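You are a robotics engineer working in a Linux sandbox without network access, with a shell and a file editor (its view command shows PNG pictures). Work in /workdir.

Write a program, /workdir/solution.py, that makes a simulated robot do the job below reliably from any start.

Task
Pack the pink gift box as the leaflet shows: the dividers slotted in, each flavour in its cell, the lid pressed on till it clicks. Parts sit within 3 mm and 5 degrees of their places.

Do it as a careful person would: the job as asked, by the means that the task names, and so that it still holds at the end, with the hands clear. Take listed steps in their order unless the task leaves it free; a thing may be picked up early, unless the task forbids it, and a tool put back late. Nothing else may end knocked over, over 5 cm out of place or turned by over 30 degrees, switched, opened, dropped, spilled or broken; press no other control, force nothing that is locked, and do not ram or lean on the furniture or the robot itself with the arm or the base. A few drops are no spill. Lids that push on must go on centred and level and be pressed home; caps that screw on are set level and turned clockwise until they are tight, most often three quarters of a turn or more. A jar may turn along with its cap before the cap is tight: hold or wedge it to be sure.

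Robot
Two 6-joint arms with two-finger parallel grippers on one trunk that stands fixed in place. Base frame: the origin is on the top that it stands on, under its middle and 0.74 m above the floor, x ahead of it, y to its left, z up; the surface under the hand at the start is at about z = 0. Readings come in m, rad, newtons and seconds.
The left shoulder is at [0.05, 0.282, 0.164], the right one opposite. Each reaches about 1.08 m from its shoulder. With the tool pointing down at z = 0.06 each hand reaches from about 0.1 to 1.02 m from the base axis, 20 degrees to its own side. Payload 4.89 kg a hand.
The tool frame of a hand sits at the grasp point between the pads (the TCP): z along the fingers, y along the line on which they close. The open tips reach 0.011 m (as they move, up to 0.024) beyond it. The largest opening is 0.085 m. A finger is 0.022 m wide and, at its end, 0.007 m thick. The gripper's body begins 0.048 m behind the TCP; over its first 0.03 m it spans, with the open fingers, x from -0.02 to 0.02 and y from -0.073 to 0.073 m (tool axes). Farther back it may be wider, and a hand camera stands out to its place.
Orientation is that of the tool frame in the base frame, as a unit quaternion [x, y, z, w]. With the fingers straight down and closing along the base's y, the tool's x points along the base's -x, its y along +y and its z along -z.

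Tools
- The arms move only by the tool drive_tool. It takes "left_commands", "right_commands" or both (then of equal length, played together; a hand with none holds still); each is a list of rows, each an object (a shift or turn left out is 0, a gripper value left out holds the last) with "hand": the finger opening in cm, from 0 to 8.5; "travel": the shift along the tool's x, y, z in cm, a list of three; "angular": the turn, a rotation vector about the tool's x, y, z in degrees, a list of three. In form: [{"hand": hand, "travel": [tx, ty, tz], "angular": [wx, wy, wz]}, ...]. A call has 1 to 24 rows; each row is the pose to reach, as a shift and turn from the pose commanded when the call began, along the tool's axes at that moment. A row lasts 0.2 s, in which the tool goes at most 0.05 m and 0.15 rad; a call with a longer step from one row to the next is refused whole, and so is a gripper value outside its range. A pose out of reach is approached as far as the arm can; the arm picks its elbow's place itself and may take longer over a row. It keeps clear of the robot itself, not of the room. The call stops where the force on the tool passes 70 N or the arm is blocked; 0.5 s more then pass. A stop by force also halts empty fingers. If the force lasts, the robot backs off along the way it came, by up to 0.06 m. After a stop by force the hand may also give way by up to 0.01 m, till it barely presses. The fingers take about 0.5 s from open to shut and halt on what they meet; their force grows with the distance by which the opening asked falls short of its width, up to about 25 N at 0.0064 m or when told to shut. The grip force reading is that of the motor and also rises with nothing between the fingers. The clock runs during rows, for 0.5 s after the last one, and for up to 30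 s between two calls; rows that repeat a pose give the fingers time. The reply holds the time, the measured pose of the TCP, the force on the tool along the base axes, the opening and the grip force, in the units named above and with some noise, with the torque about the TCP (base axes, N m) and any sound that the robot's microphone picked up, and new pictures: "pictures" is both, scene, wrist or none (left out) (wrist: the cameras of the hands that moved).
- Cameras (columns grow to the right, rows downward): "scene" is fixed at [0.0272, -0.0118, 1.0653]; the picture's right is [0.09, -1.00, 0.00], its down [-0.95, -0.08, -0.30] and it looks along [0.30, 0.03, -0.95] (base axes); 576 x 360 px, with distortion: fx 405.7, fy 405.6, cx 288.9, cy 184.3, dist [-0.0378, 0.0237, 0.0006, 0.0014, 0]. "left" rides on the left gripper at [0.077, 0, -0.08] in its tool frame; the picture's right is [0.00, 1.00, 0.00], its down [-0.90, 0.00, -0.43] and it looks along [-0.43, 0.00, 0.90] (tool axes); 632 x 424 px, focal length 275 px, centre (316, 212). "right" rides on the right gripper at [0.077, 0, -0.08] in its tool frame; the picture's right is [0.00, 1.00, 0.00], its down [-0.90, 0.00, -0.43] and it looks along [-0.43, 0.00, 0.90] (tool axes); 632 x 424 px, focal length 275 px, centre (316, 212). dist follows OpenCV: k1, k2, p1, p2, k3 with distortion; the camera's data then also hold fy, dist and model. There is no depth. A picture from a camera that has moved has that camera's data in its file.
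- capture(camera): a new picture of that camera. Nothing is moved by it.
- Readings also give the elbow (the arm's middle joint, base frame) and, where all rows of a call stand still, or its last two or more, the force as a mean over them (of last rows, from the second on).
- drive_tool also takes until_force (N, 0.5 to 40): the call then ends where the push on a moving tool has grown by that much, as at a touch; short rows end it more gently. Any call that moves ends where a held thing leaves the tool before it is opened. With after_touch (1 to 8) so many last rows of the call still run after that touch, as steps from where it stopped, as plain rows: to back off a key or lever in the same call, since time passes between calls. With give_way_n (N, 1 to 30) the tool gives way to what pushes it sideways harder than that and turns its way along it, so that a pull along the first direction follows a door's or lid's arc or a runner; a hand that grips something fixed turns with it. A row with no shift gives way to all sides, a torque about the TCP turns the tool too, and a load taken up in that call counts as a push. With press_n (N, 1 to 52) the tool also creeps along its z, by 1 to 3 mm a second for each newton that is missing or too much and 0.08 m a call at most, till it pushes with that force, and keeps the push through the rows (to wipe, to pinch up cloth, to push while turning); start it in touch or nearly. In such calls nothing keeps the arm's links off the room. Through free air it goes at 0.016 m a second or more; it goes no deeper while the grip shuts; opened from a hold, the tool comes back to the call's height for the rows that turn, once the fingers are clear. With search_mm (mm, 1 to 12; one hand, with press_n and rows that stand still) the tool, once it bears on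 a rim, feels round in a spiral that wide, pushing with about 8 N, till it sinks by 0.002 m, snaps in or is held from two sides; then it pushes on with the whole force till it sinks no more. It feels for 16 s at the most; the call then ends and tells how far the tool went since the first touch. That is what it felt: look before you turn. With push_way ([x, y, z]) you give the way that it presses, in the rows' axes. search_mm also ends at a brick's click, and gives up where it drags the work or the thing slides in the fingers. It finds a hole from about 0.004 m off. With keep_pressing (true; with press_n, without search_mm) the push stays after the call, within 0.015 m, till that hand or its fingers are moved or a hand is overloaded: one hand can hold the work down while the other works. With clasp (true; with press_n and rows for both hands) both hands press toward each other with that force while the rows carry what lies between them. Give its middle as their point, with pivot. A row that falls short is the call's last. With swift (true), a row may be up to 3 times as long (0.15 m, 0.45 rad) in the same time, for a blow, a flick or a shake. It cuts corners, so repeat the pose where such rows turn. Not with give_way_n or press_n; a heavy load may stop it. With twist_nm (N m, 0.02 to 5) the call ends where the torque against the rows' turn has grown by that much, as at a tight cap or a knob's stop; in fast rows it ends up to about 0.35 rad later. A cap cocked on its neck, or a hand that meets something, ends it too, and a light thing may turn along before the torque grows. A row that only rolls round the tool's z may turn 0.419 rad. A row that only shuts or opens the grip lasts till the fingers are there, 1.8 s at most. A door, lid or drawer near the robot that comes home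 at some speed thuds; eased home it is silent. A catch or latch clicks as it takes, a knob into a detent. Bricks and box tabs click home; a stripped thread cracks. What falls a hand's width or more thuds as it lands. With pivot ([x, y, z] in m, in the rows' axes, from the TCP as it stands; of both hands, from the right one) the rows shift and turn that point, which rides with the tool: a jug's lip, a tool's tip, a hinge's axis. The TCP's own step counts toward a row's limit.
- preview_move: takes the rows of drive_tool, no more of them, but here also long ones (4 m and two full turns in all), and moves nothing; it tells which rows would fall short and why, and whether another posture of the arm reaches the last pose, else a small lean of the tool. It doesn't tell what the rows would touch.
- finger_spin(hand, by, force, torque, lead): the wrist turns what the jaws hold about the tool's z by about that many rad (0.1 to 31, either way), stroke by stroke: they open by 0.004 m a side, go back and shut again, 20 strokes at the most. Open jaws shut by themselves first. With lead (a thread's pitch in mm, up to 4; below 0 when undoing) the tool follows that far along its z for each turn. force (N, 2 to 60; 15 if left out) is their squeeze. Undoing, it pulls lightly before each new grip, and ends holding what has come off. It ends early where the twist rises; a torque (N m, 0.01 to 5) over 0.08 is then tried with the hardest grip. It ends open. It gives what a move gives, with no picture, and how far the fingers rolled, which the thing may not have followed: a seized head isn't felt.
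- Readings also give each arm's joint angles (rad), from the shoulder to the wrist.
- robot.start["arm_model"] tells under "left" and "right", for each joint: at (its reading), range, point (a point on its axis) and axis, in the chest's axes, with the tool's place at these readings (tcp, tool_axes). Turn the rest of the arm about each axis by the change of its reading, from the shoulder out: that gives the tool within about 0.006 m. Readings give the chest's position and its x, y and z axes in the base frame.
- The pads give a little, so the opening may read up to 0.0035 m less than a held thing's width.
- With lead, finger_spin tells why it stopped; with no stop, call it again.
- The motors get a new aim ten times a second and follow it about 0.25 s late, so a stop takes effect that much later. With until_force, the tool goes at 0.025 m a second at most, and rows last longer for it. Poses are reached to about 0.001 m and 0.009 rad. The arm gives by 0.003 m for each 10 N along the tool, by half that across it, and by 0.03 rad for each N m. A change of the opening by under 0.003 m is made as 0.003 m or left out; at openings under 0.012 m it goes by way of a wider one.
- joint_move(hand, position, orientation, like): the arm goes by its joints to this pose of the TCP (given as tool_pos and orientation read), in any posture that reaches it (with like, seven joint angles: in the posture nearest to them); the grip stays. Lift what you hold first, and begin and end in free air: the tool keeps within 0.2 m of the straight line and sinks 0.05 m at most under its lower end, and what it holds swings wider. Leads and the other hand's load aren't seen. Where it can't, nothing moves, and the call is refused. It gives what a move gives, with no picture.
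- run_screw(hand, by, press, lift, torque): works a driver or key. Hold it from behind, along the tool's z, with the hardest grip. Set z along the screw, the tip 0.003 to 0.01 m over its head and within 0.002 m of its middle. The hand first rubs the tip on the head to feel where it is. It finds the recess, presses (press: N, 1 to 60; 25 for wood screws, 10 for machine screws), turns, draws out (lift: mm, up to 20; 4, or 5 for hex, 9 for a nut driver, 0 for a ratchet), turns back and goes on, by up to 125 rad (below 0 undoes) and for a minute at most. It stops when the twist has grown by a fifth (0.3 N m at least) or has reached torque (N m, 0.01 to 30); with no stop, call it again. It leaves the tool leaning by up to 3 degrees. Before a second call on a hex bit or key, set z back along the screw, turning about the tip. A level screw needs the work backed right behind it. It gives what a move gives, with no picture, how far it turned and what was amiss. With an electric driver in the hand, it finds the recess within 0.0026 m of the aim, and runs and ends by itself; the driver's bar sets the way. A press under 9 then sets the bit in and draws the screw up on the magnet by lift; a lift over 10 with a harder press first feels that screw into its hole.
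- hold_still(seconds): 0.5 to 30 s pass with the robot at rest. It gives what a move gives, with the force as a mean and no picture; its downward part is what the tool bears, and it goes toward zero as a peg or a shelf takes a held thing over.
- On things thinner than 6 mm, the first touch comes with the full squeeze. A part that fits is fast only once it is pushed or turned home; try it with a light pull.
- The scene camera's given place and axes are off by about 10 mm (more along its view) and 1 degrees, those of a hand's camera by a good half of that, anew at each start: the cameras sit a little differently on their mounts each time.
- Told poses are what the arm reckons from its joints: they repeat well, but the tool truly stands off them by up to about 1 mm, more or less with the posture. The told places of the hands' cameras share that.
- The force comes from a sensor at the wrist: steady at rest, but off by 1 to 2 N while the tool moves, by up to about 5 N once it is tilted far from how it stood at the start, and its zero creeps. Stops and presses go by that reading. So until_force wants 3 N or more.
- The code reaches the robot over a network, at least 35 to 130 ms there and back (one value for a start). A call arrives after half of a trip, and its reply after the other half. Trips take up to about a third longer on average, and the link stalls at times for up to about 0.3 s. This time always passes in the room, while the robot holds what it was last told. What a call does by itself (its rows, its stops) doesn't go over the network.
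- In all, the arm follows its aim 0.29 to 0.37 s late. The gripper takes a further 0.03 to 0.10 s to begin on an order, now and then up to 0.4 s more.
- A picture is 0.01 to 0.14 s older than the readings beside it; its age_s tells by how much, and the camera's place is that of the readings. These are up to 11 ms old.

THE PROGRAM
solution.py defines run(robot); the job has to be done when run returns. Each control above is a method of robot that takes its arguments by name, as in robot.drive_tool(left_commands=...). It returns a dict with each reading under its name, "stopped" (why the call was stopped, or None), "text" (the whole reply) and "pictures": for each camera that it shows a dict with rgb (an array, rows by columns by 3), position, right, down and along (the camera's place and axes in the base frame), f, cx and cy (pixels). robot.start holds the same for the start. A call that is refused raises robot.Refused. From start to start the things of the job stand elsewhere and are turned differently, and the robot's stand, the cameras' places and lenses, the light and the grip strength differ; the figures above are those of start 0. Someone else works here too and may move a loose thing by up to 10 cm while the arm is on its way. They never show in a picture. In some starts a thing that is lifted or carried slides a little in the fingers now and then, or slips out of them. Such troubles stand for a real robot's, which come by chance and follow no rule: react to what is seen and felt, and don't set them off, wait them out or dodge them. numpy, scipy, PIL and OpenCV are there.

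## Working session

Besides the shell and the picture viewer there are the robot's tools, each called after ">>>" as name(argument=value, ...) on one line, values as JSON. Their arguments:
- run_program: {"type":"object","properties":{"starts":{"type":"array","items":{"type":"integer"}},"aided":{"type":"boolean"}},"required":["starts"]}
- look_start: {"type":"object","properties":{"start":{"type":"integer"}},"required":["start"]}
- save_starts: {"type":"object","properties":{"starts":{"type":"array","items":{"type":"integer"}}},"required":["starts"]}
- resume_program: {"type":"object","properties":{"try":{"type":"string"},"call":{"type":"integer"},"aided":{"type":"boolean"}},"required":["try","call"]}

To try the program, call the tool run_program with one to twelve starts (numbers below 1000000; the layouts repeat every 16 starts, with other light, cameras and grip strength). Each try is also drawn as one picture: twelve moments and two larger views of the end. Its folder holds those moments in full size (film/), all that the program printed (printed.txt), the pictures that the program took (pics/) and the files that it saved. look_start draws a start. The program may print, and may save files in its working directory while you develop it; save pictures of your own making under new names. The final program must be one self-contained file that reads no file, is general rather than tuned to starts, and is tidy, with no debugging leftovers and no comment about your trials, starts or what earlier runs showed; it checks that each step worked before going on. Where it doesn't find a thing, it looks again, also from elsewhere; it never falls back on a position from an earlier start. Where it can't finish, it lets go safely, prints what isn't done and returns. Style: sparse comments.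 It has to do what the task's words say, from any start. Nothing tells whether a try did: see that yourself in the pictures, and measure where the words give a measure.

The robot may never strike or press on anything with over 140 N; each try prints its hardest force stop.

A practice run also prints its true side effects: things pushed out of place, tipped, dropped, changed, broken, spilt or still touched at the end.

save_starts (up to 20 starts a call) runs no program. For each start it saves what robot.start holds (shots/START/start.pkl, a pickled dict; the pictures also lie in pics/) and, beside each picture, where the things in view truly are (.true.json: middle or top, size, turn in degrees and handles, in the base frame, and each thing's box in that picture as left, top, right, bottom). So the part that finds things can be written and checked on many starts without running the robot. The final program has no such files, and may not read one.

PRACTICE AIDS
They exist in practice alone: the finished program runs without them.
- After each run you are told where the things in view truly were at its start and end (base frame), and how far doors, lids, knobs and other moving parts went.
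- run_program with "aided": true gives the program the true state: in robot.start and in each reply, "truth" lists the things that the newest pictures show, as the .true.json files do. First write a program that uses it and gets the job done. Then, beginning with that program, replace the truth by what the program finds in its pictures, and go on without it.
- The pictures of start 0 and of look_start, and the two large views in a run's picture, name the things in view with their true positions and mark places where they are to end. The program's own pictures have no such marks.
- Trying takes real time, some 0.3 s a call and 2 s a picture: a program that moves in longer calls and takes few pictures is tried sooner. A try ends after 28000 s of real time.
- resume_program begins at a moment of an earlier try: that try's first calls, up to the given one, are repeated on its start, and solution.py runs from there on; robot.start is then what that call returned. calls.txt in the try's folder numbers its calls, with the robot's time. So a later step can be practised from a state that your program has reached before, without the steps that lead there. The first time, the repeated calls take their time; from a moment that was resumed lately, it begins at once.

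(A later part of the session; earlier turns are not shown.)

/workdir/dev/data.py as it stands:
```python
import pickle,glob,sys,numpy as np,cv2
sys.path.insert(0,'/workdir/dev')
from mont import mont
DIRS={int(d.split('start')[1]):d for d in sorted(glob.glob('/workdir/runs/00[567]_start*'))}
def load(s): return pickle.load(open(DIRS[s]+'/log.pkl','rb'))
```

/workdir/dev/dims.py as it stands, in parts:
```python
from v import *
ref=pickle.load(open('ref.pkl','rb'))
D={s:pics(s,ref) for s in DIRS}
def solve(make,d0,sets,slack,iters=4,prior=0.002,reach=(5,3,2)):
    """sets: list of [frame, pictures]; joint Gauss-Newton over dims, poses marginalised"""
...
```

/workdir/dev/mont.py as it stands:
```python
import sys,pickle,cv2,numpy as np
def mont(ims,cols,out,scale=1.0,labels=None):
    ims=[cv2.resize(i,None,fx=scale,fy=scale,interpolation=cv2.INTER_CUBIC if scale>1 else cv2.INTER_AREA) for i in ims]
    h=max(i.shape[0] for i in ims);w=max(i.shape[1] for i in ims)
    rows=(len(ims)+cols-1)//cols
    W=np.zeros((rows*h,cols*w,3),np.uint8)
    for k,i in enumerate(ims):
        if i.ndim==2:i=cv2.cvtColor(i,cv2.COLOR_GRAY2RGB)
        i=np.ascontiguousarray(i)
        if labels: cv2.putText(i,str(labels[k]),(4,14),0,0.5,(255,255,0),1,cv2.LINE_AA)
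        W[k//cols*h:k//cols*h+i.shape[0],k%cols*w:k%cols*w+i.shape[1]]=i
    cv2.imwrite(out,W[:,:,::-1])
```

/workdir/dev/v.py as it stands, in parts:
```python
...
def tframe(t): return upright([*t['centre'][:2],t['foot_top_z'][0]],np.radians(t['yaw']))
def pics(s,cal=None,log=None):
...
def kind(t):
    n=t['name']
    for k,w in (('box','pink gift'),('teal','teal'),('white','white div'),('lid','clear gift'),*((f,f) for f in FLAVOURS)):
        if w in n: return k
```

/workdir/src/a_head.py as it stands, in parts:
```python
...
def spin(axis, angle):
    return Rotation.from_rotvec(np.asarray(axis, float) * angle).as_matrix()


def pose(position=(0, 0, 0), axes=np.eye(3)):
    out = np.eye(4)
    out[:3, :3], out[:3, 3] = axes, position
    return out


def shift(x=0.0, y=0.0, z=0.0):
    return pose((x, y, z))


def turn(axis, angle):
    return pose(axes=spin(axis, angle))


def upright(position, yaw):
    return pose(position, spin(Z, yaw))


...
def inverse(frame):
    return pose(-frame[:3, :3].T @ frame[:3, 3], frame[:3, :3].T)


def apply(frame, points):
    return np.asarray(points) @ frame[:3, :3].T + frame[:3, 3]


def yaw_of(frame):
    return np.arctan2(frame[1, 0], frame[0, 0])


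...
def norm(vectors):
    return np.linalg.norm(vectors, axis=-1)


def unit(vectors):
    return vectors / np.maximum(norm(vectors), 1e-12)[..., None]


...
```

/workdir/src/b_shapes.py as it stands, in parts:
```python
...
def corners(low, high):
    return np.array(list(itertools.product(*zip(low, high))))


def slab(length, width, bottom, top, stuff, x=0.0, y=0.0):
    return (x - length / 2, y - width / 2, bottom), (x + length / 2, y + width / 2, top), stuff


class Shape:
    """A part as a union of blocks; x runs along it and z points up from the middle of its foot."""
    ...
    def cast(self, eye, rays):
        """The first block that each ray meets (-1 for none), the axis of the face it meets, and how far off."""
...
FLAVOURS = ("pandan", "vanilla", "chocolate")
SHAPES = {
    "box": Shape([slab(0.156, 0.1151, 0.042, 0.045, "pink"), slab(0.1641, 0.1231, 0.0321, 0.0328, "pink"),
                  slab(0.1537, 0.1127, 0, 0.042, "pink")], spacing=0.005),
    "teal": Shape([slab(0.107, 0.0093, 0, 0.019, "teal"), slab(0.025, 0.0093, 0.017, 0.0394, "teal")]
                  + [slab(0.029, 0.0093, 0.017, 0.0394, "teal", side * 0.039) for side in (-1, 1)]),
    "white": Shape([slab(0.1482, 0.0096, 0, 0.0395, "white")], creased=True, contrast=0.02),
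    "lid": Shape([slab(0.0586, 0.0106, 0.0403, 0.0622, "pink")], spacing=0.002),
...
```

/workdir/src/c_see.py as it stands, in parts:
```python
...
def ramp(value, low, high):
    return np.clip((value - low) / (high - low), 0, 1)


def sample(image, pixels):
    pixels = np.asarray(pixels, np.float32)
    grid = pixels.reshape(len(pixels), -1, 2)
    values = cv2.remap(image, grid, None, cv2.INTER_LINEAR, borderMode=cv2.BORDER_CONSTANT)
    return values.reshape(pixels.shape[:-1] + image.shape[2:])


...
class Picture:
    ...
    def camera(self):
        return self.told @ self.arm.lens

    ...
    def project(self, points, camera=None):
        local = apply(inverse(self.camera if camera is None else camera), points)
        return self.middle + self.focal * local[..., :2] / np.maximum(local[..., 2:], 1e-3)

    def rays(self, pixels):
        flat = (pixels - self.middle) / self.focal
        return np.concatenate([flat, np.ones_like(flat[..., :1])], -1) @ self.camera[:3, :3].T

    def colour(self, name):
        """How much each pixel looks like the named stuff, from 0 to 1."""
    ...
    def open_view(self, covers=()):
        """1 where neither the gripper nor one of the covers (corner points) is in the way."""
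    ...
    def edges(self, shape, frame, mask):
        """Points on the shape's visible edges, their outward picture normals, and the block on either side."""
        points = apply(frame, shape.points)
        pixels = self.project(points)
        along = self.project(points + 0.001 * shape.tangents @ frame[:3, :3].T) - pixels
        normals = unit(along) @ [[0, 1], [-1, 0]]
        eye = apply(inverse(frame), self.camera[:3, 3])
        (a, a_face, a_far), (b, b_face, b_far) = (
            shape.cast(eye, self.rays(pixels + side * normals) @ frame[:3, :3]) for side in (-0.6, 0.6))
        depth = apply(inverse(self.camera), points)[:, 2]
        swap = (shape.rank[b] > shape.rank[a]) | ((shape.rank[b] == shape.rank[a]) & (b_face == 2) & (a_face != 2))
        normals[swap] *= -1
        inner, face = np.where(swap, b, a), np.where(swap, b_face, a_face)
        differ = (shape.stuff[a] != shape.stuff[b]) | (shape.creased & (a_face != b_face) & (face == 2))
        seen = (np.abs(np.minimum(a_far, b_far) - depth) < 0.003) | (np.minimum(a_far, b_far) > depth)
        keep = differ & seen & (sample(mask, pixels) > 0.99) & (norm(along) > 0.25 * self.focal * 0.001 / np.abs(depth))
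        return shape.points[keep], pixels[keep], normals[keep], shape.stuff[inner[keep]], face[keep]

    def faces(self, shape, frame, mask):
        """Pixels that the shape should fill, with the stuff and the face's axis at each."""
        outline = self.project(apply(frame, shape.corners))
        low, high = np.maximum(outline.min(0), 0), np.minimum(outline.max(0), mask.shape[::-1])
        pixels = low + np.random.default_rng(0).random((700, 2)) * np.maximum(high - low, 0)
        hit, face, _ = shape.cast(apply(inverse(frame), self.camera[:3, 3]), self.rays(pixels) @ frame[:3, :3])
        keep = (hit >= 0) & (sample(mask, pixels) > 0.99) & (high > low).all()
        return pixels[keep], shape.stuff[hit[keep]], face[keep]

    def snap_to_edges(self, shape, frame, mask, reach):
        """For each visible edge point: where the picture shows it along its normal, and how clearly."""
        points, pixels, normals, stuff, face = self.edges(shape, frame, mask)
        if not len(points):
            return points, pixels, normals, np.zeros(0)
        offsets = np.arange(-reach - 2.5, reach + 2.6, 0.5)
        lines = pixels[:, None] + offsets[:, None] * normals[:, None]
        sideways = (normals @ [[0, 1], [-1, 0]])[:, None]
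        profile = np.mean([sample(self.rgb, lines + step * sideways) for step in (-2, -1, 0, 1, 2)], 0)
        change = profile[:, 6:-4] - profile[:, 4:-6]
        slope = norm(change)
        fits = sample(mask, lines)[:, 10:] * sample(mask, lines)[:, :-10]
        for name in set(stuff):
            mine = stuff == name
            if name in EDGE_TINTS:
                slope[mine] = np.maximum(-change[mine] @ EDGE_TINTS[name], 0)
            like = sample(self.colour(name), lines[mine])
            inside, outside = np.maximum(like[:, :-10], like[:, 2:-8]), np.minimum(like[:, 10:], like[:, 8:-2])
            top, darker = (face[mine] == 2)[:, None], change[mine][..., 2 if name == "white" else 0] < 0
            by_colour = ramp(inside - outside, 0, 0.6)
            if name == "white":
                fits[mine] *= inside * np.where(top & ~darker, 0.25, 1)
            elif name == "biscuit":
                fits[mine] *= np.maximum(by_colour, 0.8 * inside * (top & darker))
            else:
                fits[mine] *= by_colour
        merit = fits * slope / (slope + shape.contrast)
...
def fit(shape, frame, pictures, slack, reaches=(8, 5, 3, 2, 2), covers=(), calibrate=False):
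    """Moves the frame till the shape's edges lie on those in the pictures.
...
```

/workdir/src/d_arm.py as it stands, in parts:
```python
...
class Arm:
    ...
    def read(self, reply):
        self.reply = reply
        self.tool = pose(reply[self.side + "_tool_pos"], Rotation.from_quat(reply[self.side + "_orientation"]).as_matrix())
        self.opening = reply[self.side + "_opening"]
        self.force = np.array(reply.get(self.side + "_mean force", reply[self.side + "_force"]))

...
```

View /workdir/pics/p1.png

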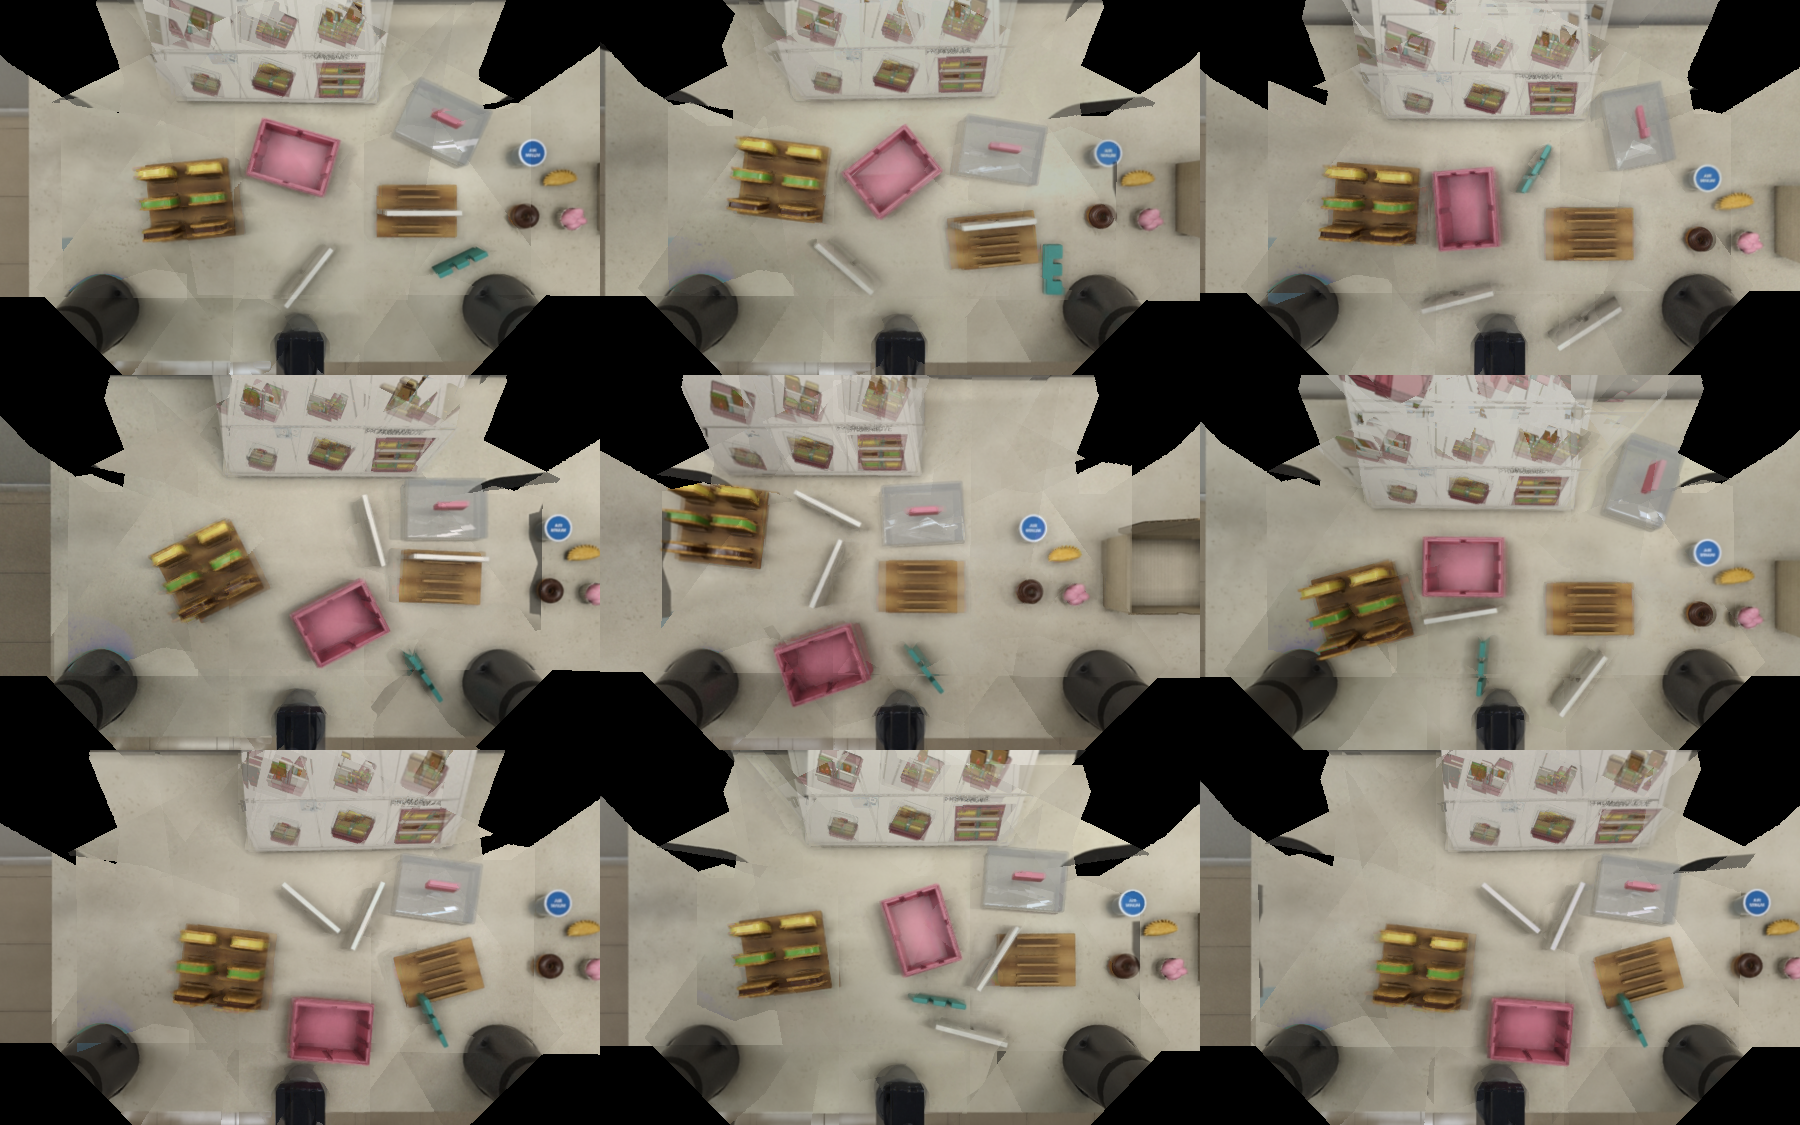

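```bash
cd /workdir && cat > src/c_find.py <<'EOF'
# ---------------------------------------------------------------- finding

CELL = 0.002
STANDING, LYING = np.eye(4), turn(X, np.pi / 2)


def plan_view(pictures, stuff, height, middle, radius):
    """The pictures' mean evidence for the stuff on a level square; rows run along y and columns along x."""
    steps = np.arange(-round(radius / CELL), round(radius / CELL) + 1) * CELL
    points = np.stack(np.broadcast_arrays(middle[0] + steps, middle[1] + steps[:, None], height), -1)
    total, count = np.zeros((2, len(steps), len(steps)), np.float32)
    for picture in pictures:
        pixels = picture.project(points)
        seen = sample(picture.open_view(), pixels) > 0.99
        evidence = picture.colour(stuff)
        if stuff == "white":
            evidence = 3 * np.clip(picture.rgb[..., 2], 0.75, 1.15) + 3 * np.clip(picture.rgb[..., 2] - picture.rgb[..., 0], -0.15, 0)
        total += seen * sample(evidence, pixels)
        count += seen
    return np.where(count > 0, total / np.maximum(count, 1), np.nan)


def bars(plan, middle, length, width, most):
    """The places (x, y, yaw) where the plan view best shows a bar of this size."""
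    seen, centre = np.isfinite(plan).astype(np.float32), (len(plan) - 1) / 2
    both = np.dstack([np.nan_to_num(plan), seen]).astype(np.float32)
    third, across = round(length / 3 / CELL), round((width / 2 + 0.005) / CELL)
    peaks = []
    for yaw in np.linspace(0, np.pi, 36, endpoint=False):
        warp = cv2.getRotationMatrix2D((centre, centre), np.degrees(yaw), 1)
        turned = cv2.warpAffine(both, warp, plan.shape)
        core, strip = (cv2.blur(turned, (third | 1, rows | 1)) for rows in (round(0.7 * width / CELL), 3))
        known = (core[..., 1] > 0.5) & (strip[..., 1] > 0.5)
        core, strip = (mean[..., 0] / np.maximum(mean[..., 1], 0.01) for mean in (core, strip))
        ridge = known * (core - np.maximum(np.roll(strip, across, 0), np.roll(strip, -across, 0)))
        parts = np.array([np.roll(ridge, third * k, 1) for k in range(-2, 3)])
        score = (parts[1:4].min(0) + parts[1:4].mean(0) - np.maximum(parts[::4].max(0), 0)) / 2
        for row, column in np.argwhere((score > 0.05) & (score == cv2.dilate(score, np.ones((9, 15))))):
            place = middle[:2] + spin(Z, yaw)[:2, :2] @ [column - centre, row - centre] * CELL
            peaks.append((score[row, column], *place, yaw))
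    best = []
    for peak in sorted(peaks, reverse=True):
        if len(best) < most and all(np.hypot(peak[1] - other[1], peak[2] - other[2]) > max(0.025, length / 4) for other in best):
            best.append(peak)
    bars.last = best  #DBG
    return [peak[1:] for peak in best]
EOF
cd dev && cat > d2.py <<'EOF'
from v import *
cal=pickle.load(open('cal.pkl','rb')); mid=np.array([0.3,0.])
spec={'teal':('teal',0.04,0.107,0.01),'white':('white',0.042,0.149,0.01),'lid':('pink',0.062,0.059,0.011),'box':('pink',0.04,0.16,0.12),**{f:(f,0.066,0.056,0.012) for f in FLAVOURS}}
for s in DIRS:
    arms,P,T=pics(s,cal); V=[p for p in P if p.name=='survey']; t0=time.time(); o=[]
    for k,(st,h,l,w) in spec.items():
        pl=plan_view(V,st,h,mid,0.55); bars(pl,mid,l,w,6); tr=[t for t in T if kind(t)==k]
        r=[]
        for sc,x,y,yaw in bars.last[:4]:
            d=[np.hypot(x-t['centre'][0],y-t['centre'][1]) for t in tr]; i=np.argmin(d)
            r.append(('%.2f*%d'%(sc,d[i]*1000)) if d[i]<0.02 else '%.2f'%sc)
        o.append(k[:4]+' '+' '.join(r))
    print(s,' | '.join(o),'%.1f'%(time.time()-t0))
EOF
python d2.py
```

```text
1 teal 0.10 0.09 0.07 0.05 | whit 1.37*1 0.84*4 0.24 0.23 | lid 0.64*2 0.47 0.43 0.22 | box 0.63*1 0.20 0.18 0.16 | pand 0.74*4 0.72*8 0.23 0.20 | vani 0.83*1 0.74*1 0.30 0.26 | choc 0.68*1 0.58*2 0.46 0.36 3.9
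13 teal 0.72*1 0.15 0.15 0.10 | whit 1.08*0 0.99*3 0.28 0.27 | lid 0.51*3 0.43 0.40 0.31 | box 0.43*2 0.14 0.14 0.14 | pand 0.80*3 0.78*2 0.42 0.33 | vani 0.77*4 0.63*1 0.22 0.21 | choc 0.73*1 0.70*2 0.38 0.33 3.6
0 teal 0.18*13 0.12 0.11 0.07 | whit 1.45*1 0.92*4 0.24 0.23 | lid 0.47 0.46 0.38*4 0.25 | box 0.72*2 0.23 0.16 0.15 | pand 0.72*4 0.72*6 0.25 0.22 | vani 0.85*1 0.77*2 0.27 0.25 | choc 0.73*2 0.64*0 0.37 0.37 3.3
10 teal 0.39*1 0.23 0.23 0.11 | whit 1.05*4 0.98*3 0.36 0.32 | lid 0.57*3 0.48 0.47 0.44 | box 0.50*9 0.25 0.15 0.14 | pand 0.76*4 0.72*6 0.55 0.53 | vani 0.95*4 0.60 0.39 0.29 | choc 0.69 0.65 0.48 0.43 3.3
11 teal 0.57*15 0.28 0.16 0.14 | whit 1.07*3 0.93*3 0.34 0.28 | lid 0.51*3 0.49 0.36 0.31 | box 0.54*1 0.22 0.15 0.14 | pand 0.75*3 0.74*3 0.34 0.33 | vani 0.84*3 0.64*0 0.27 0.26 | choc 0.62*3 0.49*3 0.46 0.36 3.6
12 teal 0.48*0 0.17 0.11 0.10 | whit 1.07*1 0.87*3 0.27 0.19 | lid 0.41 0.40*1 0.30 0.29 | box 0.86*0 0.67 0.50 0.30 | pand 0.77*1 0.67*1 0.38 0.35 | vani 0.76*2 0.72*6 0.29 0.24 | choc 0.62*0 0.47*2 0.40 0.32 3.8
2 teal 0.30*10 0.23 0.11 0.07 | whit 1.23*1 0.97*1 0.26 0.22 | lid 0.40 0.39 0.38 0.24*17 | box 0.77*2 0.17 0.16 0.15 | pand 0.76*4 0.71*1 0.20 0.19 | vani 0.86*1 0.83*3 0.27 0.25 | choc 0.47*2 0.34 0.34 0.32 3.5
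3 teal 0.38*0 0.13 0.12 0.10 | whit 0.77*2 0.72*4 0.27 0.20 | lid 0.59*3 0.40 0.39 0.27 | box 0.54*0 0.32 0.17 0.15 | pand 0.77*2 0.74*3 0.64 0.47 | vani 0.71*2 0.70*4 0.24 0.24 | choc 0.78*0 0.76*1 0.35 0.29 3.9
4 teal 0.29*1 0.16 0.09 0.08 | whit 1.02*1 0.71*4 0.34 0.29 | lid 0.68*5 0.40 0.34 0.21 | box 0.58*1 0.15 0.14 0.14 | pand 0.84*3 0.82*0 0.34 0.30 | vani 0.90*1 0.81*3 0.26 0.22 | choc 0.67*2 0.52*1 0.37 0.35 3.8
5 teal 0.33*1 0.09 0.08 0.07 | whit 1.44*2 0.83*3 0.29 0.23 | lid 0.57*5 0.50 0.42 0.31 | box 0.64*3 0.20 0.19 0.15 | pand 0.82*1 0.81*3 0.46 0.37 | vani 0.77*4 0.70*3 0.37 0.26 | choc 0.64*2 0.59*1 0.52 0.34 3.5
6 teal 0.33 0.27*10 0.11 0.08 | whit 0.97*0 0.89*4 0.37 0.26 | lid 0.61*11 0.46 0.43 0.41 | box 0.50*0 0.22 0.17 0.15 | pand 0.70*1 0.68*6 0.35 0.33 | vani 0.76*3 0.71*1 0.26 0.22 | choc 0.68*1 0.59*1 0.41 0.39 3.8
7 teal 0.73*1 0.19 0.15 0.14 | whit 1.05*5 0.85*2 0.41 0.25 | lid 0.55*7 0.45 0.40 0.34 | box 0.45*3 0.15 0.14 0.14 | pand 0.81*3 0.78*1 0.35 0.31 | vani 0.92*1 0.87*2 0.34 0.28 | choc 0.64*4 0.56*1 0.35 0.31 3.6
8 teal 0.40*8 0.13 0.13 0.10 | whit 1.02*3 0.97*5 0.34 0.26 | lid 0.64*4 0.57 0.39 0.27 | box 0.44*2 0.29 0.17 0.16 | pand 0.77*5 0.73*7 0.40 0.25 | vani 0.83*4 0.82*2 0.28 0.27 | choc 0.65*2 0.59*5 0.42 0.29 3.4
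9 teal 0.20*12 0.14 0.10 0.07 | whit 0.97*2 0.95*2 0.26 0.23 | lid 0.52 0.45*4 0.42 0.37 | box 0.68*1 0.16 0.15 0.14 | pand 0.82*3 0.77*1 0.37 0.29 | vani 0.77*5 0.75*1 0.25 0.17 | choc 0.74*1 0.73*1 0.36 0.36 3.7
14 teal 0.53*15 0.35*11 0.17 0.15 | whit 0.94*4 0.88*4 0.43 0.24 | lid 0.55*7 0.52 0.43 0.22 | box 0.48*1 0.17 0.14 0.14 | pand 0.72*2 0.69*5 0.23 0.19 | vani 0.76*0 0.76*1 0.26 0.26 | choc 0.72*1 0.61*1 0.44 0.38 3.6
15 teal 0.37*1 0.14 0.10 0.10 | whit 1.30*1 0.86*4 0.28 0.27 | lid 0.61*3 0.44 0.37 0.30 | box 0.66*1 0.55 0.38 0.31 | pand 0.85*1 0.80*1 0.28 0.21 | vani 0.89*2 0.87*2 0.29 0.22 | choc 0.63*2 0.54*0 0.37 0.24 3.5
17 teal 0.10 0.08 0.07 0.06 | whit 1.35*1 0.89*1 0.33 0.31 | lid 0.64*2 0.57 0.43 0.32 | box 0.67*2 0.21 0.15 0.15 | pand 0.76*2 0.67*8 0.20 0.20 | vani 0.82*3 0.77*1 0.26 0.18 | choc 0.56*3 0.47*2 0.43 0.36 3.6
29 teal 0.64*3 0.14 0.11 0.08 | whit 1.15*2 1.03*3 0.35 0.34 | lid 0.56*3 0.43 0.42 0.23 | box 0.46*2 0.14 0.14 0.14 | pand 0.82*2 0.81*1 0.45 0.35 | vani 0.79*2 0.62*1 0.24 0.23 | choc 0.73*2 0.71*1 0.38 0.36 3.6
```

```bash
cd /workdir && python - <<'EOF'
s=open('src/b_shapes.py').read()
s=s.replace('''    "white": Shape([slab(0.1482, 0.0096, 0, 0.0395, "white")], creased=True, contrast=0.02),''','''    "white": Shape([slab(0.1482, 0.0096, 0.02, 0.0395, "white")]
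                   + [slab(0.068, 0.0096, 0, 0.022, "white", side * 0.0401) for side in (-1, 1)], creased=True, contrast=0.02),''')
open('src/b_shapes.py','w').write(s)
s=open('src/c_see.py').read()
s=s.replace('''        swap = (shape.rank[b] > shape.rank[a]) | ((shape.rank[b] == shape.rank[a]) & (b_face == 2) & (a_face != 2))
        normals[swap] *= -1
        inner, face = np.where(swap, b, a), np.where(swap, b_face, a_face)
        differ = (shape.stuff[a] != shape.stuff[b]) | (shape.creased & (a_face != b_face) & (face == 2))
''','''        a_top, b_top = (face == np.abs(frame[2, :3]).argmax() for face in (a_face, b_face))
        swap = (shape.rank[b] > shape.rank[a]) | ((shape.rank[b] == shape.rank[a]) & b_top & ~a_top)
        normals[swap] *= -1
        inner, on_top = np.where(swap, b, a), np.where(swap, b_top, a_top)
        differ = (shape.stuff[a] != shape.stuff[b]) | (shape.creased & (a_top != b_top))
''').replace("shape.stuff[inner[keep]], face[keep]","shape.stuff[inner[keep]], on_top[keep]").replace("points, pixels, normals, stuff, face = self.edges","points, pixels, normals, stuff, on_top = self.edges").replace("(face[mine] == 2)[:, None]","on_top[mine, None]").replace("their outward picture normals, and the block on either side.","their outward normals in the picture, and what lies inside.")
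s=s.replace('''        """Pixels that the shape should fill, with the stuff and the face's axis at each."""''','''        """Pixels that the shape should fill, with the stuff at each."""''').replace("hit, face, _ = shape.cast(apply(inverse(frame), self.camera[:3, 3]), self.rays(pixels) @ frame[:3, :3])","hit = shape.cast(apply(inverse(frame), self.camera[:3, 3]), self.rays(pixels) @ frame[:3, :3])[0]").replace("shape.stuff[hit[keep]], face[keep]","shape.stuff[hit[keep]]")
open('src/c_see.py','w').write(s)
EOF
cat >> src/c_find.py <<'EOF'


def likeness(kind, frame, pictures, covers=()):
    """How well the colours inside the part's outline agree with its kind."""
    shares = {}
    for picture in pictures:
        pixels, stuff = picture.faces(SHAPES[kind], frame, picture.open_view(covers))
        for name in set(stuff):
            shares.setdefault(name, []).extend(sample(picture.colour(name), pixels[stuff == name]).ravel())
    return min((np.mean(values) for values in shares.values()), default=0.0)


def match(kind, frame, pictures, slack, reaches=(8, 5, 3, 2), covers=()):
    """The fitted frame of a part and how sure it is, from 0 to 1."""
    frame, quality = fit(SHAPES[kind], frame, pictures, slack, reaches, covers)
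    match.last = quality, likeness(kind, frame, pictures, covers)  #DBG
    return frame, quality * ramp(likeness(kind, frame, pictures, covers), 0.15, 0.6)


def slack_of(kind, frame):
    """How far a first guess of a loose part may be off, along and about its own axes."""
    if kind in ("box", "lid"):
        return 0.01, 0.01, 0, 0, 0, 0.1
    if is_lying(frame):
        return 0.01, 0.004, 0.01, 0.05, 0.1, 0.05
    return (0.01, 0.01, 0.004, 0.01, 0.01, 0.1) if kind in FLAVOURS else (0.01, 0.01, 0.004, 0.01, 0.05, 0.1)


def is_lying(frame):
    return abs(frame[2, 1]) > 0.6


def find(kind, pictures, middle, radius, lying=False, covers=(), most=6):
    """The likeliest frames of parts of this kind, as (sureness, frame), the best first."""
    shape = SHAPES[kind]
    length, thick, top = shape.size[0], shape.size[1], shape.high[:, 2].max()
    if lying:
        stuff, width, height = shape.stuff[0], top, thick
        rests = [turn(Z, flip) @ shift(0, top / 2, thick / 2) @ turn(X, np.pi / 2) for flip in (0, np.pi)]
    else:
        foot = 0.008 if kind in FLAVOURS else 0
        stuff, width, height = shape.stuff[-2], 0.012 if foot else thick, top + foot
        rests = [shift(z=foot)]
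    found = []
    for x, y, yaw in bars(plan_view(pictures, stuff, height, middle, radius), middle, length, width, most):
        guesses = [upright((x, y, 0), yaw) @ rest for rest in rests]
        found += [match(kind, guess, pictures, slack_of(kind, guess), covers=covers)[::-1] for guess in guesses]
    best = []
    for sure, frame in sorted(found, key=lambda item: -item[0]):
        if all(norm(middle_of(kind, frame) - middle_of(kind, other)) > 0.02 for _, other in best):
            best.append((sure, frame))
    return best


def middle_of(kind, frame):
    return apply(frame, SHAPES[kind].corners.mean(0))


def find_leaflet(pictures):
    """The frame of the leaflet's foot (x along it, z up its face) and its width, from its print seen twice."""
    finder, marks = cv2.SIFT_create(1200), []
    for picture in pictures:
        grey = np.clip(picture.rgb.mean(2) * 190, 0, 255).astype(np.uint8)
        spots, traits = finder.detectAndCompute(grey, picture.open_view().astype(np.uint8))
        if len(spots) > 1:
            marks.append((picture.camera[:3, 3], unit(picture.rays(np.array([spot.pt for spot in spots]))), traits))
    points = [np.zeros((0, 3))]
    for (eye_a, rays_a, traits_a), (eye_b, rays_b, traits_b) in itertools.combinations(marks, 2):
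        pairs = np.array([(first.queryIdx, first.trainIdx) for first, second in cv2.BFMatcher().knnMatch(traits_a, traits_b, 2)
                          if first.distance < 0.8 * second.distance], int).reshape(-1, 2)
        a, b = rays_a[pairs[:, 0]], rays_b[pairs[:, 1]]
        across = np.cross(a, b)
        on_a, on_b = (eye + ray * (np.sum(np.cross(eye_b - eye_a, other) * across, 1) / (norm(across) ** 2 + 1e-9))[:, None]
                      for eye, ray, other in ((eye_a, a, b), (eye_b, b, a)))
        points.append(on_a[(norm(on_a - on_b) < 0.003) & (norm(across) > 0.12) & (on_a[:, 2] > 0.02) & (on_a[:, 2] < 0.28)])
    points = np.vstack(points)
    best = np.zeros((0, 3)), None
    for three in points[np.random.default_rng(0).integers(len(points), size=(1500, 3))] if len(points) else ():
        normal = unit(np.cross(three[1] - three[0], three[2] - three[0]))
        on = points[np.abs((points - three[0]) @ normal) < 0.004]
        if 0.2 < abs(normal[2]) < 0.8 and np.sum(on[:, 2] > 0.075) > np.sum(best[0][:, 2] > 0.075):
            best = on, normal * np.sign(normal[2])
    on, normal = best
    find_leaflet.last = len(on), np.sum(on[:, 2] > 0.075), len(points)  #DBG
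    if np.sum(on[:, 2] > 0.075) < 8:
        return None
    along = unit(np.cross(Z, normal))
    up = np.cross(normal, along)
    ends = np.percentile(on[on[:, 2] > 0.075] @ along, [1, 99])
    foot = on.mean(0) - up * on[:, 2].mean() / up[2] + along * (ends.mean() - on.mean(0) @ along)
    return pose(foot, np.c_[along, -normal, up]), ends[1] - ends[0]
EOF
sed -i '/^STANDING, LYING/d' src/c_find.py
cd dev && cat > d3.py <<'EOF'
from v import *
cal=pickle.load(open('cal.pkl','rb')); mid=np.array([0.3,0.])
for s in DIRS:
    arms,P,T=pics(s,cal); V=[p for p in P if p.name=='survey']; t0=time.time(); o=[]
    r=find_leaflet(V); t=[t for t in T if 'leaflet' in t['name']][0]; F=tframe(t)@shift(0,-0.0965,0)
    print(s,find_leaflet.last,r and (apply(inverse(F),r[0][:3,3])*1000,round(np.degrees(yaw_of(inverse(F)@r[0])),1),round(np.arccos(r[0][2,2]),2),round(r[1],2)),'%.1f'%(time.time()-t0))
    if len(sys.argv)>1: continue
    for k in SHAPES:
        tr=[t for t in T if kind(t)==k]; r=[]
        for sc,F in find(k,V,mid,0.55,lying=(k=='teal' and s in(1,17)))[:len(tr)+1]:
            d=[norm(middle_of(k,F)[:2]-t['centre'][:2]) for t in tr]; i=np.argmin(d)
            r.append(('%.2f*%d/%d'%(sc,d[i]*1000,F[2,3]*1000)) if d[i]<0.02 else '%.2f'%sc)
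        o.append(k[:4]+' '+' '.join(r))
    print('  ',' | '.join(o),'%.1f'%(time.time()-t0))
EOF
python d3.py
```

```text
1 (258, np.int64(157), 399) (array([-8.63, -5.76,  0.  ]), np.float64(-0.6), np.float64(0.57), np.float64(0.38)) 0.4
   box 0.97*0/0 0.35 | teal 0.64*5/0 0.37 | whit 0.96*1/4 0.92*0/0 0.53 | lid 0.93*0/0 0.08 | pand 0.90*0/6 0.76*1/6 0.04 | vani 0.82*1/5 0.75*1/3 0.51*19/10 | choc 0.88*1/5 0.57*1/4 0.00 5.5
13 (178, np.int64(95), 281) (array([-32.53,  -3.45,   0.  ]), np.float64(-0.7), np.float64(0.52), np.float64(0.33)) 0.3
   box 0.93*0/0 0.19 | teal 0.93*0/6 0.60 | whit 0.91*0/1 0.91*0/0 0.58 | lid 1.00*0/0 0.09 | pand 0.78*2/7 0.75*2/8 0.26 | vani 0.76*0/9 0.75*1/5 0.00 | choc 0.65*0/6 0.50*1/2 0.00 5.5
0 (297, np.int64(186), 592) (array([-7.14, -1.81, -0.  ]), np.float64(0.4), np.float64(0.49), np.float64(0.37)) 0.4
   box 0.99*0/0 0.41 | teal 0.72*0/0 0.17 | whit 0.96*0/8 0.89*0/0 0.65 | lid 0.98*0/0 0.10 | pand 0.84*0/4 0.74*0/5 0.25 | vani 0.86*0/6 0.73*1/6 0.23 | choc 0.83*0/4 0.55*0/5 0.00 5.5
10 (168, np.int64(113), 309) (array([48.82, -6.42,  0.  ]), np.float64(1.4), np.float64(0.53), np.float64(0.25)) 0.4
   box 0.96*0/0 0.39 | teal 0.84*0/0 0.45 | whit 0.98*0/0 0.97*1/2 0.66 | lid 0.98*1/0 0.21 | pand 0.68*1/6 0.58*4/7 0.43 | vani 0.48*3/8 0.28 0.07 | choc 0.31 0.00 0.00 6.2
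11 (170, np.int64(103), 299) (array([-14.48,  -7.74,   0.  ]), np.float64(0.2), np.float64(0.57), np.float64(0.37)) 0.4
   box 0.76*1/0 0.24 | teal 0.61*0/-1 0.24 | whit 0.90*0/0 0.67*0/0 0.66 | lid 0.83*1/0 0.04 | pand 0.79*4/10 0.66*3/10 0.05 | vani 0.67*3/10 0.65*2/11 0.29 | choc 0.66*0/10 0.36*1/9 0.00 7.1
12 (595, np.int64(421), 821) (array([19.16, -1.75,  0.  ]), np.float64(-0.5), np.float64(0.54), np.float64(0.33)) 0.5
   box 0.98*1/0 0.42 | teal 0.82*1/-1 0.47 | whit 0.97*0/-1 0.86*0/-3 0.71 | lid 0.96*1/0 0.21 | pand 0.80*0/5 0.64*2/6 0.44 | vani 0.76*1/3 0.73*1/3 0.34 | choc 0.66*0/4 0.34*1/4 0.00 7.0
2 (271, np.int64(164), 420) (array([-18.62,  -5.18,  -0.  ]), np.float64(-1.0), np.float64(0.55), np.float64(0.36)) 0.4
   box 0.99*0/0 0.38 | teal 0.80*1/-1 0.41 | whit 0.99*1/11 0.97*1/-1 0.72 | lid 0.09 0.06 | pand 0.79*2/6 0.79*1/6 0.44 | vani 0.72*1/4 0.68*1/4 0.45 | choc 0.68*0/4 0.48*1/4 0.00 6.9
3 (276, np.int64(168), 348) (array([-8.18, -2.42, -0.  ]), np.float64(-0.4), np.float64(0.52), np.float64(0.38)) 0.4
   box 0.97*0/0 0.27 | teal 0.80*0/0 0.38 | whit 0.93*1/0 0.85*0/0 0.60 | lid 0.93*0/0 0.20 | pand 0.86*1/7 0.73*1/8 0.54*18/9 | vani 0.77*1/8 0.77*1/6 0.52 | choc 0.70*0/9 0.60*1/8 0.34 5.8
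4 (157, np.int64(105), 315) (array([-19.47,  -7.93,   0.  ]), np.float64(-1.1), np.float64(0.52), np.float64(0.36)) 0.4
   box 0.95*0/0 0.39 | teal 0.79*0/0 0.39 | whit 0.93*0/2 0.88*1/0 0.55 | lid 0.98*0/0 0.06 | pand 0.79*2/7 0.76*1/4 0.23 | vani 0.74*1/4 0.72*1/6 0.17 | choc 0.76*0/6 0.58*1/5 0.00 5.9
5 (180, np.int64(119), 370) (array([-9.58, -7.64,  0.  ]), np.float64(1.0), np.float64(0.53), np.float64(0.36)) 0.4
   box 0.91*0/0 0.25 | teal 0.82*2/0 0.39 | whit 0.94*0/11 0.85*2/-1 0.47 | lid 0.91*0/0 0.07 | pand 0.60*1/2 0.43*14/16 0.09 | vani 0.58*5/13 0.48*2/6 0.13 | choc 0.45*3/3 0.37*1/5 0.00 5.3
6 (312, np.int64(203), 552) (array([-12.43,   4.72,   0.  ]), np.float64(-0.7), np.float64(0.45), np.float64(0.37)) 0.4
   box 0.99*0/0 0.26 | teal 0.90*1/0 0.47 | whit 0.96*1/0 0.91*1/-1 0.52 | lid 0.63*2/0 0.18 | pand 0.85*1/9 0.80*1/9 0.40 | vani 0.82*0/8 0.80*0/6 0.38 | choc 0.80*1/9 0.58*0/8 0.00 5.7
7 (203, np.int64(138), 404) (array([-2.08, -5.68,  0.  ]), np.float64(-0.8), np.float64(0.56), np.float64(0.36)) 0.4
   box 0.95*1/0 0.33 | teal 0.93*1/0 0.46 | whit 0.98*1/7 0.91*1/-1 0.46 | lid 0.88*0/0 0.14 | pand 0.81*2/5 0.78*1/5 0.24 | vani 0.79*2/3 0.71*1/5 0.34 | choc 0.83*2/6 0.65*1/5 0.00 6.1
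8 (207, np.int64(127), 396) (array([-7.27, -2.83, -0.  ]), np.float64(-0.4), np.float64(0.49), np.float64(0.38)) 0.5
   box 0.97*0/0 0.42 | teal 0.84*1/-2 0.36 | whit 0.96*1/-4 0.92*2/3 0.68 | lid 0.99*1/0 0.09 | pand 0.84*1/2 0.65*1/3 0.12 | vani 0.79*0/2 0.71*2/4 0.20 | choc 0.77*1/2 0.41*1/4 0.04 7.3
9 (141, np.int64(86), 308) (array([-9.1 ,  3.57,  0.  ]), np.float64(-0.5), np.float64(0.44), np.float64(0.38)) 0.4
   box 0.97*1/0 0.44 | teal 0.77*3/4 0.44 | whit 0.88*0/1 0.81*1/4 0.67 | lid 0.83*1/0 0.17 | pand 0.86*0/7 0.75*0/4 0.49 | vani 0.83*0/7 0.71*1/5 0.66 | choc 0.74*0/5 0.35*0/5 0.04 7.1
14 (204, np.int64(118), 302) (array([-28.14,  -6.66,  -0.  ]), np.float64(-0.9), np.float64(0.55), np.float64(0.34)) 0.4
   box 0.99*0/0 0.40 | teal 0.77*0/1 0.34 | whit 0.91*0/2 0.84*7/7 0.54 | lid 0.98*1/0 0.10 | pand 0.88*2/9 0.70*4/9 0.22 | vani 0.84*0/7 0.70*2/8 0.00 | choc 0.82*4/9 0.56*1/9 0.00 6.4
15 (286, np.int64(189), 371) (array([-10.17,  -3.84,  -0.  ]), np.float64(-1.1), np.float64(0.54), np.float64(0.38)) 0.3
   box 0.94*0/0 0.39 | teal 0.73*3/-1 0.41 | whit 0.93*2/-2 0.79*0/7 0.62 | lid 0.87*0/0 0.18 | pand 0.71*0/4 0.65*1/5 0.17 | vani 0.67*1/2 0.55*1/4 0.16 | choc 0.66*1/4 0.40*1/2 0.04 5.6
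17 (342, np.int64(200), 438) (array([-18.81,  -2.72,  -0.  ]), np.float64(-0.4), np.float64(0.52), np.float64(0.36)) 0.4
   box 0.99*1/0 0.37 | teal 0.65*3/0 0.32 | whit 0.97*0/7 0.87*0/0 0.73 | lid 0.98*0/0 0.21 | pand 0.90*1/4 0.73*1/5 0.41 | vani 0.79*0/4 0.71*0/3 0.64 | choc 0.86*2/5 0.30*1/5 0.18 7.1
29 (229, np.int64(159), 395) (array([-21.59,  -3.02,  -0.  ]), np.float64(-0.9), np.float64(0.49), np.float64(0.36)) 0.4
   box 0.98*0/0 0.14 | teal 0.94*1/5 0.67 | whit 0.95*0/0 0.92*1/1 0.60 | lid 0.88*0/0 0.07 | pand 0.85*0/9 0.84*1/9 0.21 | vani 0.83*1/7 0.81*0/6 0.09 | choc 0.72*0/7 0.60*1/6 0.00 6.6
```

```bash
cd /workdir/dev && cat > dims2.py <<'EOF'
from dims import *
def sets_for(kinds,names,z=None):
    out=[]
    for s in DIRS:
        arms,P,T=D[s]
        for t in T:
            if kind(t) in kinds and abs(t['tilt']-(90 if kind(t) in FLAVOURS else 0))<1:
                F=tframe(t)
                for k in('left','right'):
                    V=[p for p in P if p.arm.side==k and p.name==t['name'] and norm((p.tool-F)[:2,3])<0.01]
                    if V: out.append([F,V+[p for p in P if p.arm.side==k and p.name=='box' and names]])
    print(kinds,len(out)); return out
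sl=[.01,.01,0,0,0,.1]
solve(lambda d:Shape([slab(d[0],d[1],0,d[2],'teal'),slab(d[3],d[1],0.017,d[4],'teal')]+[slab(d[5],d[1],0.017,d[4],'teal',s*(d[0]-d[5])/2) for s in(-1,1)]),[.107,.0093,.019,.025,.0394,.029],sets_for(['teal'],1),sl,4,0.0005)
solve(lambda d:Shape([slab(d[0],d[1],0.02,d[2],'white')]+[slab(0.068,d[1],0,0.022,'white',s*(d[0]-0.068)/2) for s in(-1,1)],creased=True,contrast=0.02),[.1482,.0096,.0395],sets_for(['white'],1),sl,4,0.0005)
solve(lambda d:Shape([slab(d[0],d[1],d[2],d[3],'pink')],spacing=0.002),[.0586,.0106,.0403,.0622],sets_for(['lid'],1),sl,4,0.0005)
for f in FLAVOURS:
    solve(lambda d:Shape([slab(d[0],d[1],0,d[2],'biscuit',y=s*d[3]) for s in(-1,1)]+[slab(d[4],2*d[3]-d[1],0.002,d[5],f)],creased=True),[.0605,.0046,.0608,.0084,.0565,.059],sets_for([f],1),sl,4,0.0005)
EOF
sed -i "s/ref=pickle.load(open('ref.pkl','rb'))/ref=pickle.load(open('cal.pkl','rb'))/" dims.py; time python dims2.py
```

```text
['teal'] 22
[106.54   9.3   18.55  24.71  39.2   28.65] q [0.57 0.62 0.74] rms 0.64
[106.33   9.28  18.32  24.56  39.13  28.48] q [0.61 0.64 0.75] rms 0.6
[106.23   9.26  18.22  24.48  39.11  28.39] q [0.62 0.66 0.75] rms 0.6
[106.18   9.24  18.2   24.43  39.1   28.33] q [0.62 0.66 0.75] rms 0.61
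['white'] 63
[148.09   9.59  39.31] q [0.64 0.79 0.9 ] rms 0.4
[148.04   9.58  39.23] q [0.64 0.8  0.91] rms 0.38
[148.02   9.58  39.19] q [0.64 0.81 0.91] rms 0.38
[148.02   9.58  39.18] q [0.64 0.81 0.91] rms 0.38
['lid'] 17
[58.47 11.01 40.49 62.17] q [0.61 0.75 0.82] rms 0.62
[58.42 11.26 40.59 62.18] q [0.78 0.89 0.96] rms 0.51
[58.32 11.38 40.61 62.29] q [0.79 0.87 0.96] rms 0.43
[58.23 11.42 40.62 62.42] q [0.79 0.85 0.95] rms 0.41
['pandan'] 18
[59.87  4.62 60.87  8.26 56.53 58.97] q [0.47 0.49 0.59] rms 0.71
[59.66  4.66 60.93  8.17 56.53 58.97] q [0.5  0.52 0.61] rms 0.61
[59.59  4.69 60.95  8.11 56.51 58.94] q [0.51 0.55 0.61] rms 0.58
[59.53  4.72 60.95  8.07 56.46 58.9 ] q [0.51 0.56 0.61] rms 0.55
['vanilla'] 17
[59.83  4.69 60.51  8.23 56.73 59.12] q [0.48 0.5  0.59] rms 0.82
[59.34  4.79 60.3   8.11 56.96 59.28] q [0.55 0.56 0.64] rms 0.71
[59.03  4.88 60.17  8.03 57.18 59.46] q [0.58 0.59 0.66] rms 0.6
[58.87  4.93 60.09  8.   57.35 59.56] q [0.58 0.61 0.67] rms 0.53
['chocolate'] 17
[59.9   4.76 60.46  8.15 56.57 58.98] q [0.39 0.45 0.53] rms 0.83
[59.66  4.86 60.24  8.03 56.51 58.98] q [0.47 0.53 0.64] rms 0.54
[59.51  4.9  60.15  7.99 56.42 59.01] q [0.47 0.55 0.66] rms 0.41
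[59.45  4.92 60.11  7.98 56.36 59.03] q [0.48 0.55 0.66] rms 0.37
real	0m25.332s
user	0m22.433s
sys	0m3.597s
```

```bash
cd /workdir && python -c "
import sys; sys.path.insert(0,'dev')
from data import *
L,T=pickle.load(open('runs/009_start11/log.pkl','rb'))
idx=[19,20,21,31,32,43,44,55,57]
mont([L[i]['pic']['rgb'][60:360,130:500] for i in idx],3,'pics/p1.png',1.5,[L[i]['name'] for i in idx])
"
```

```text
(no output)
```

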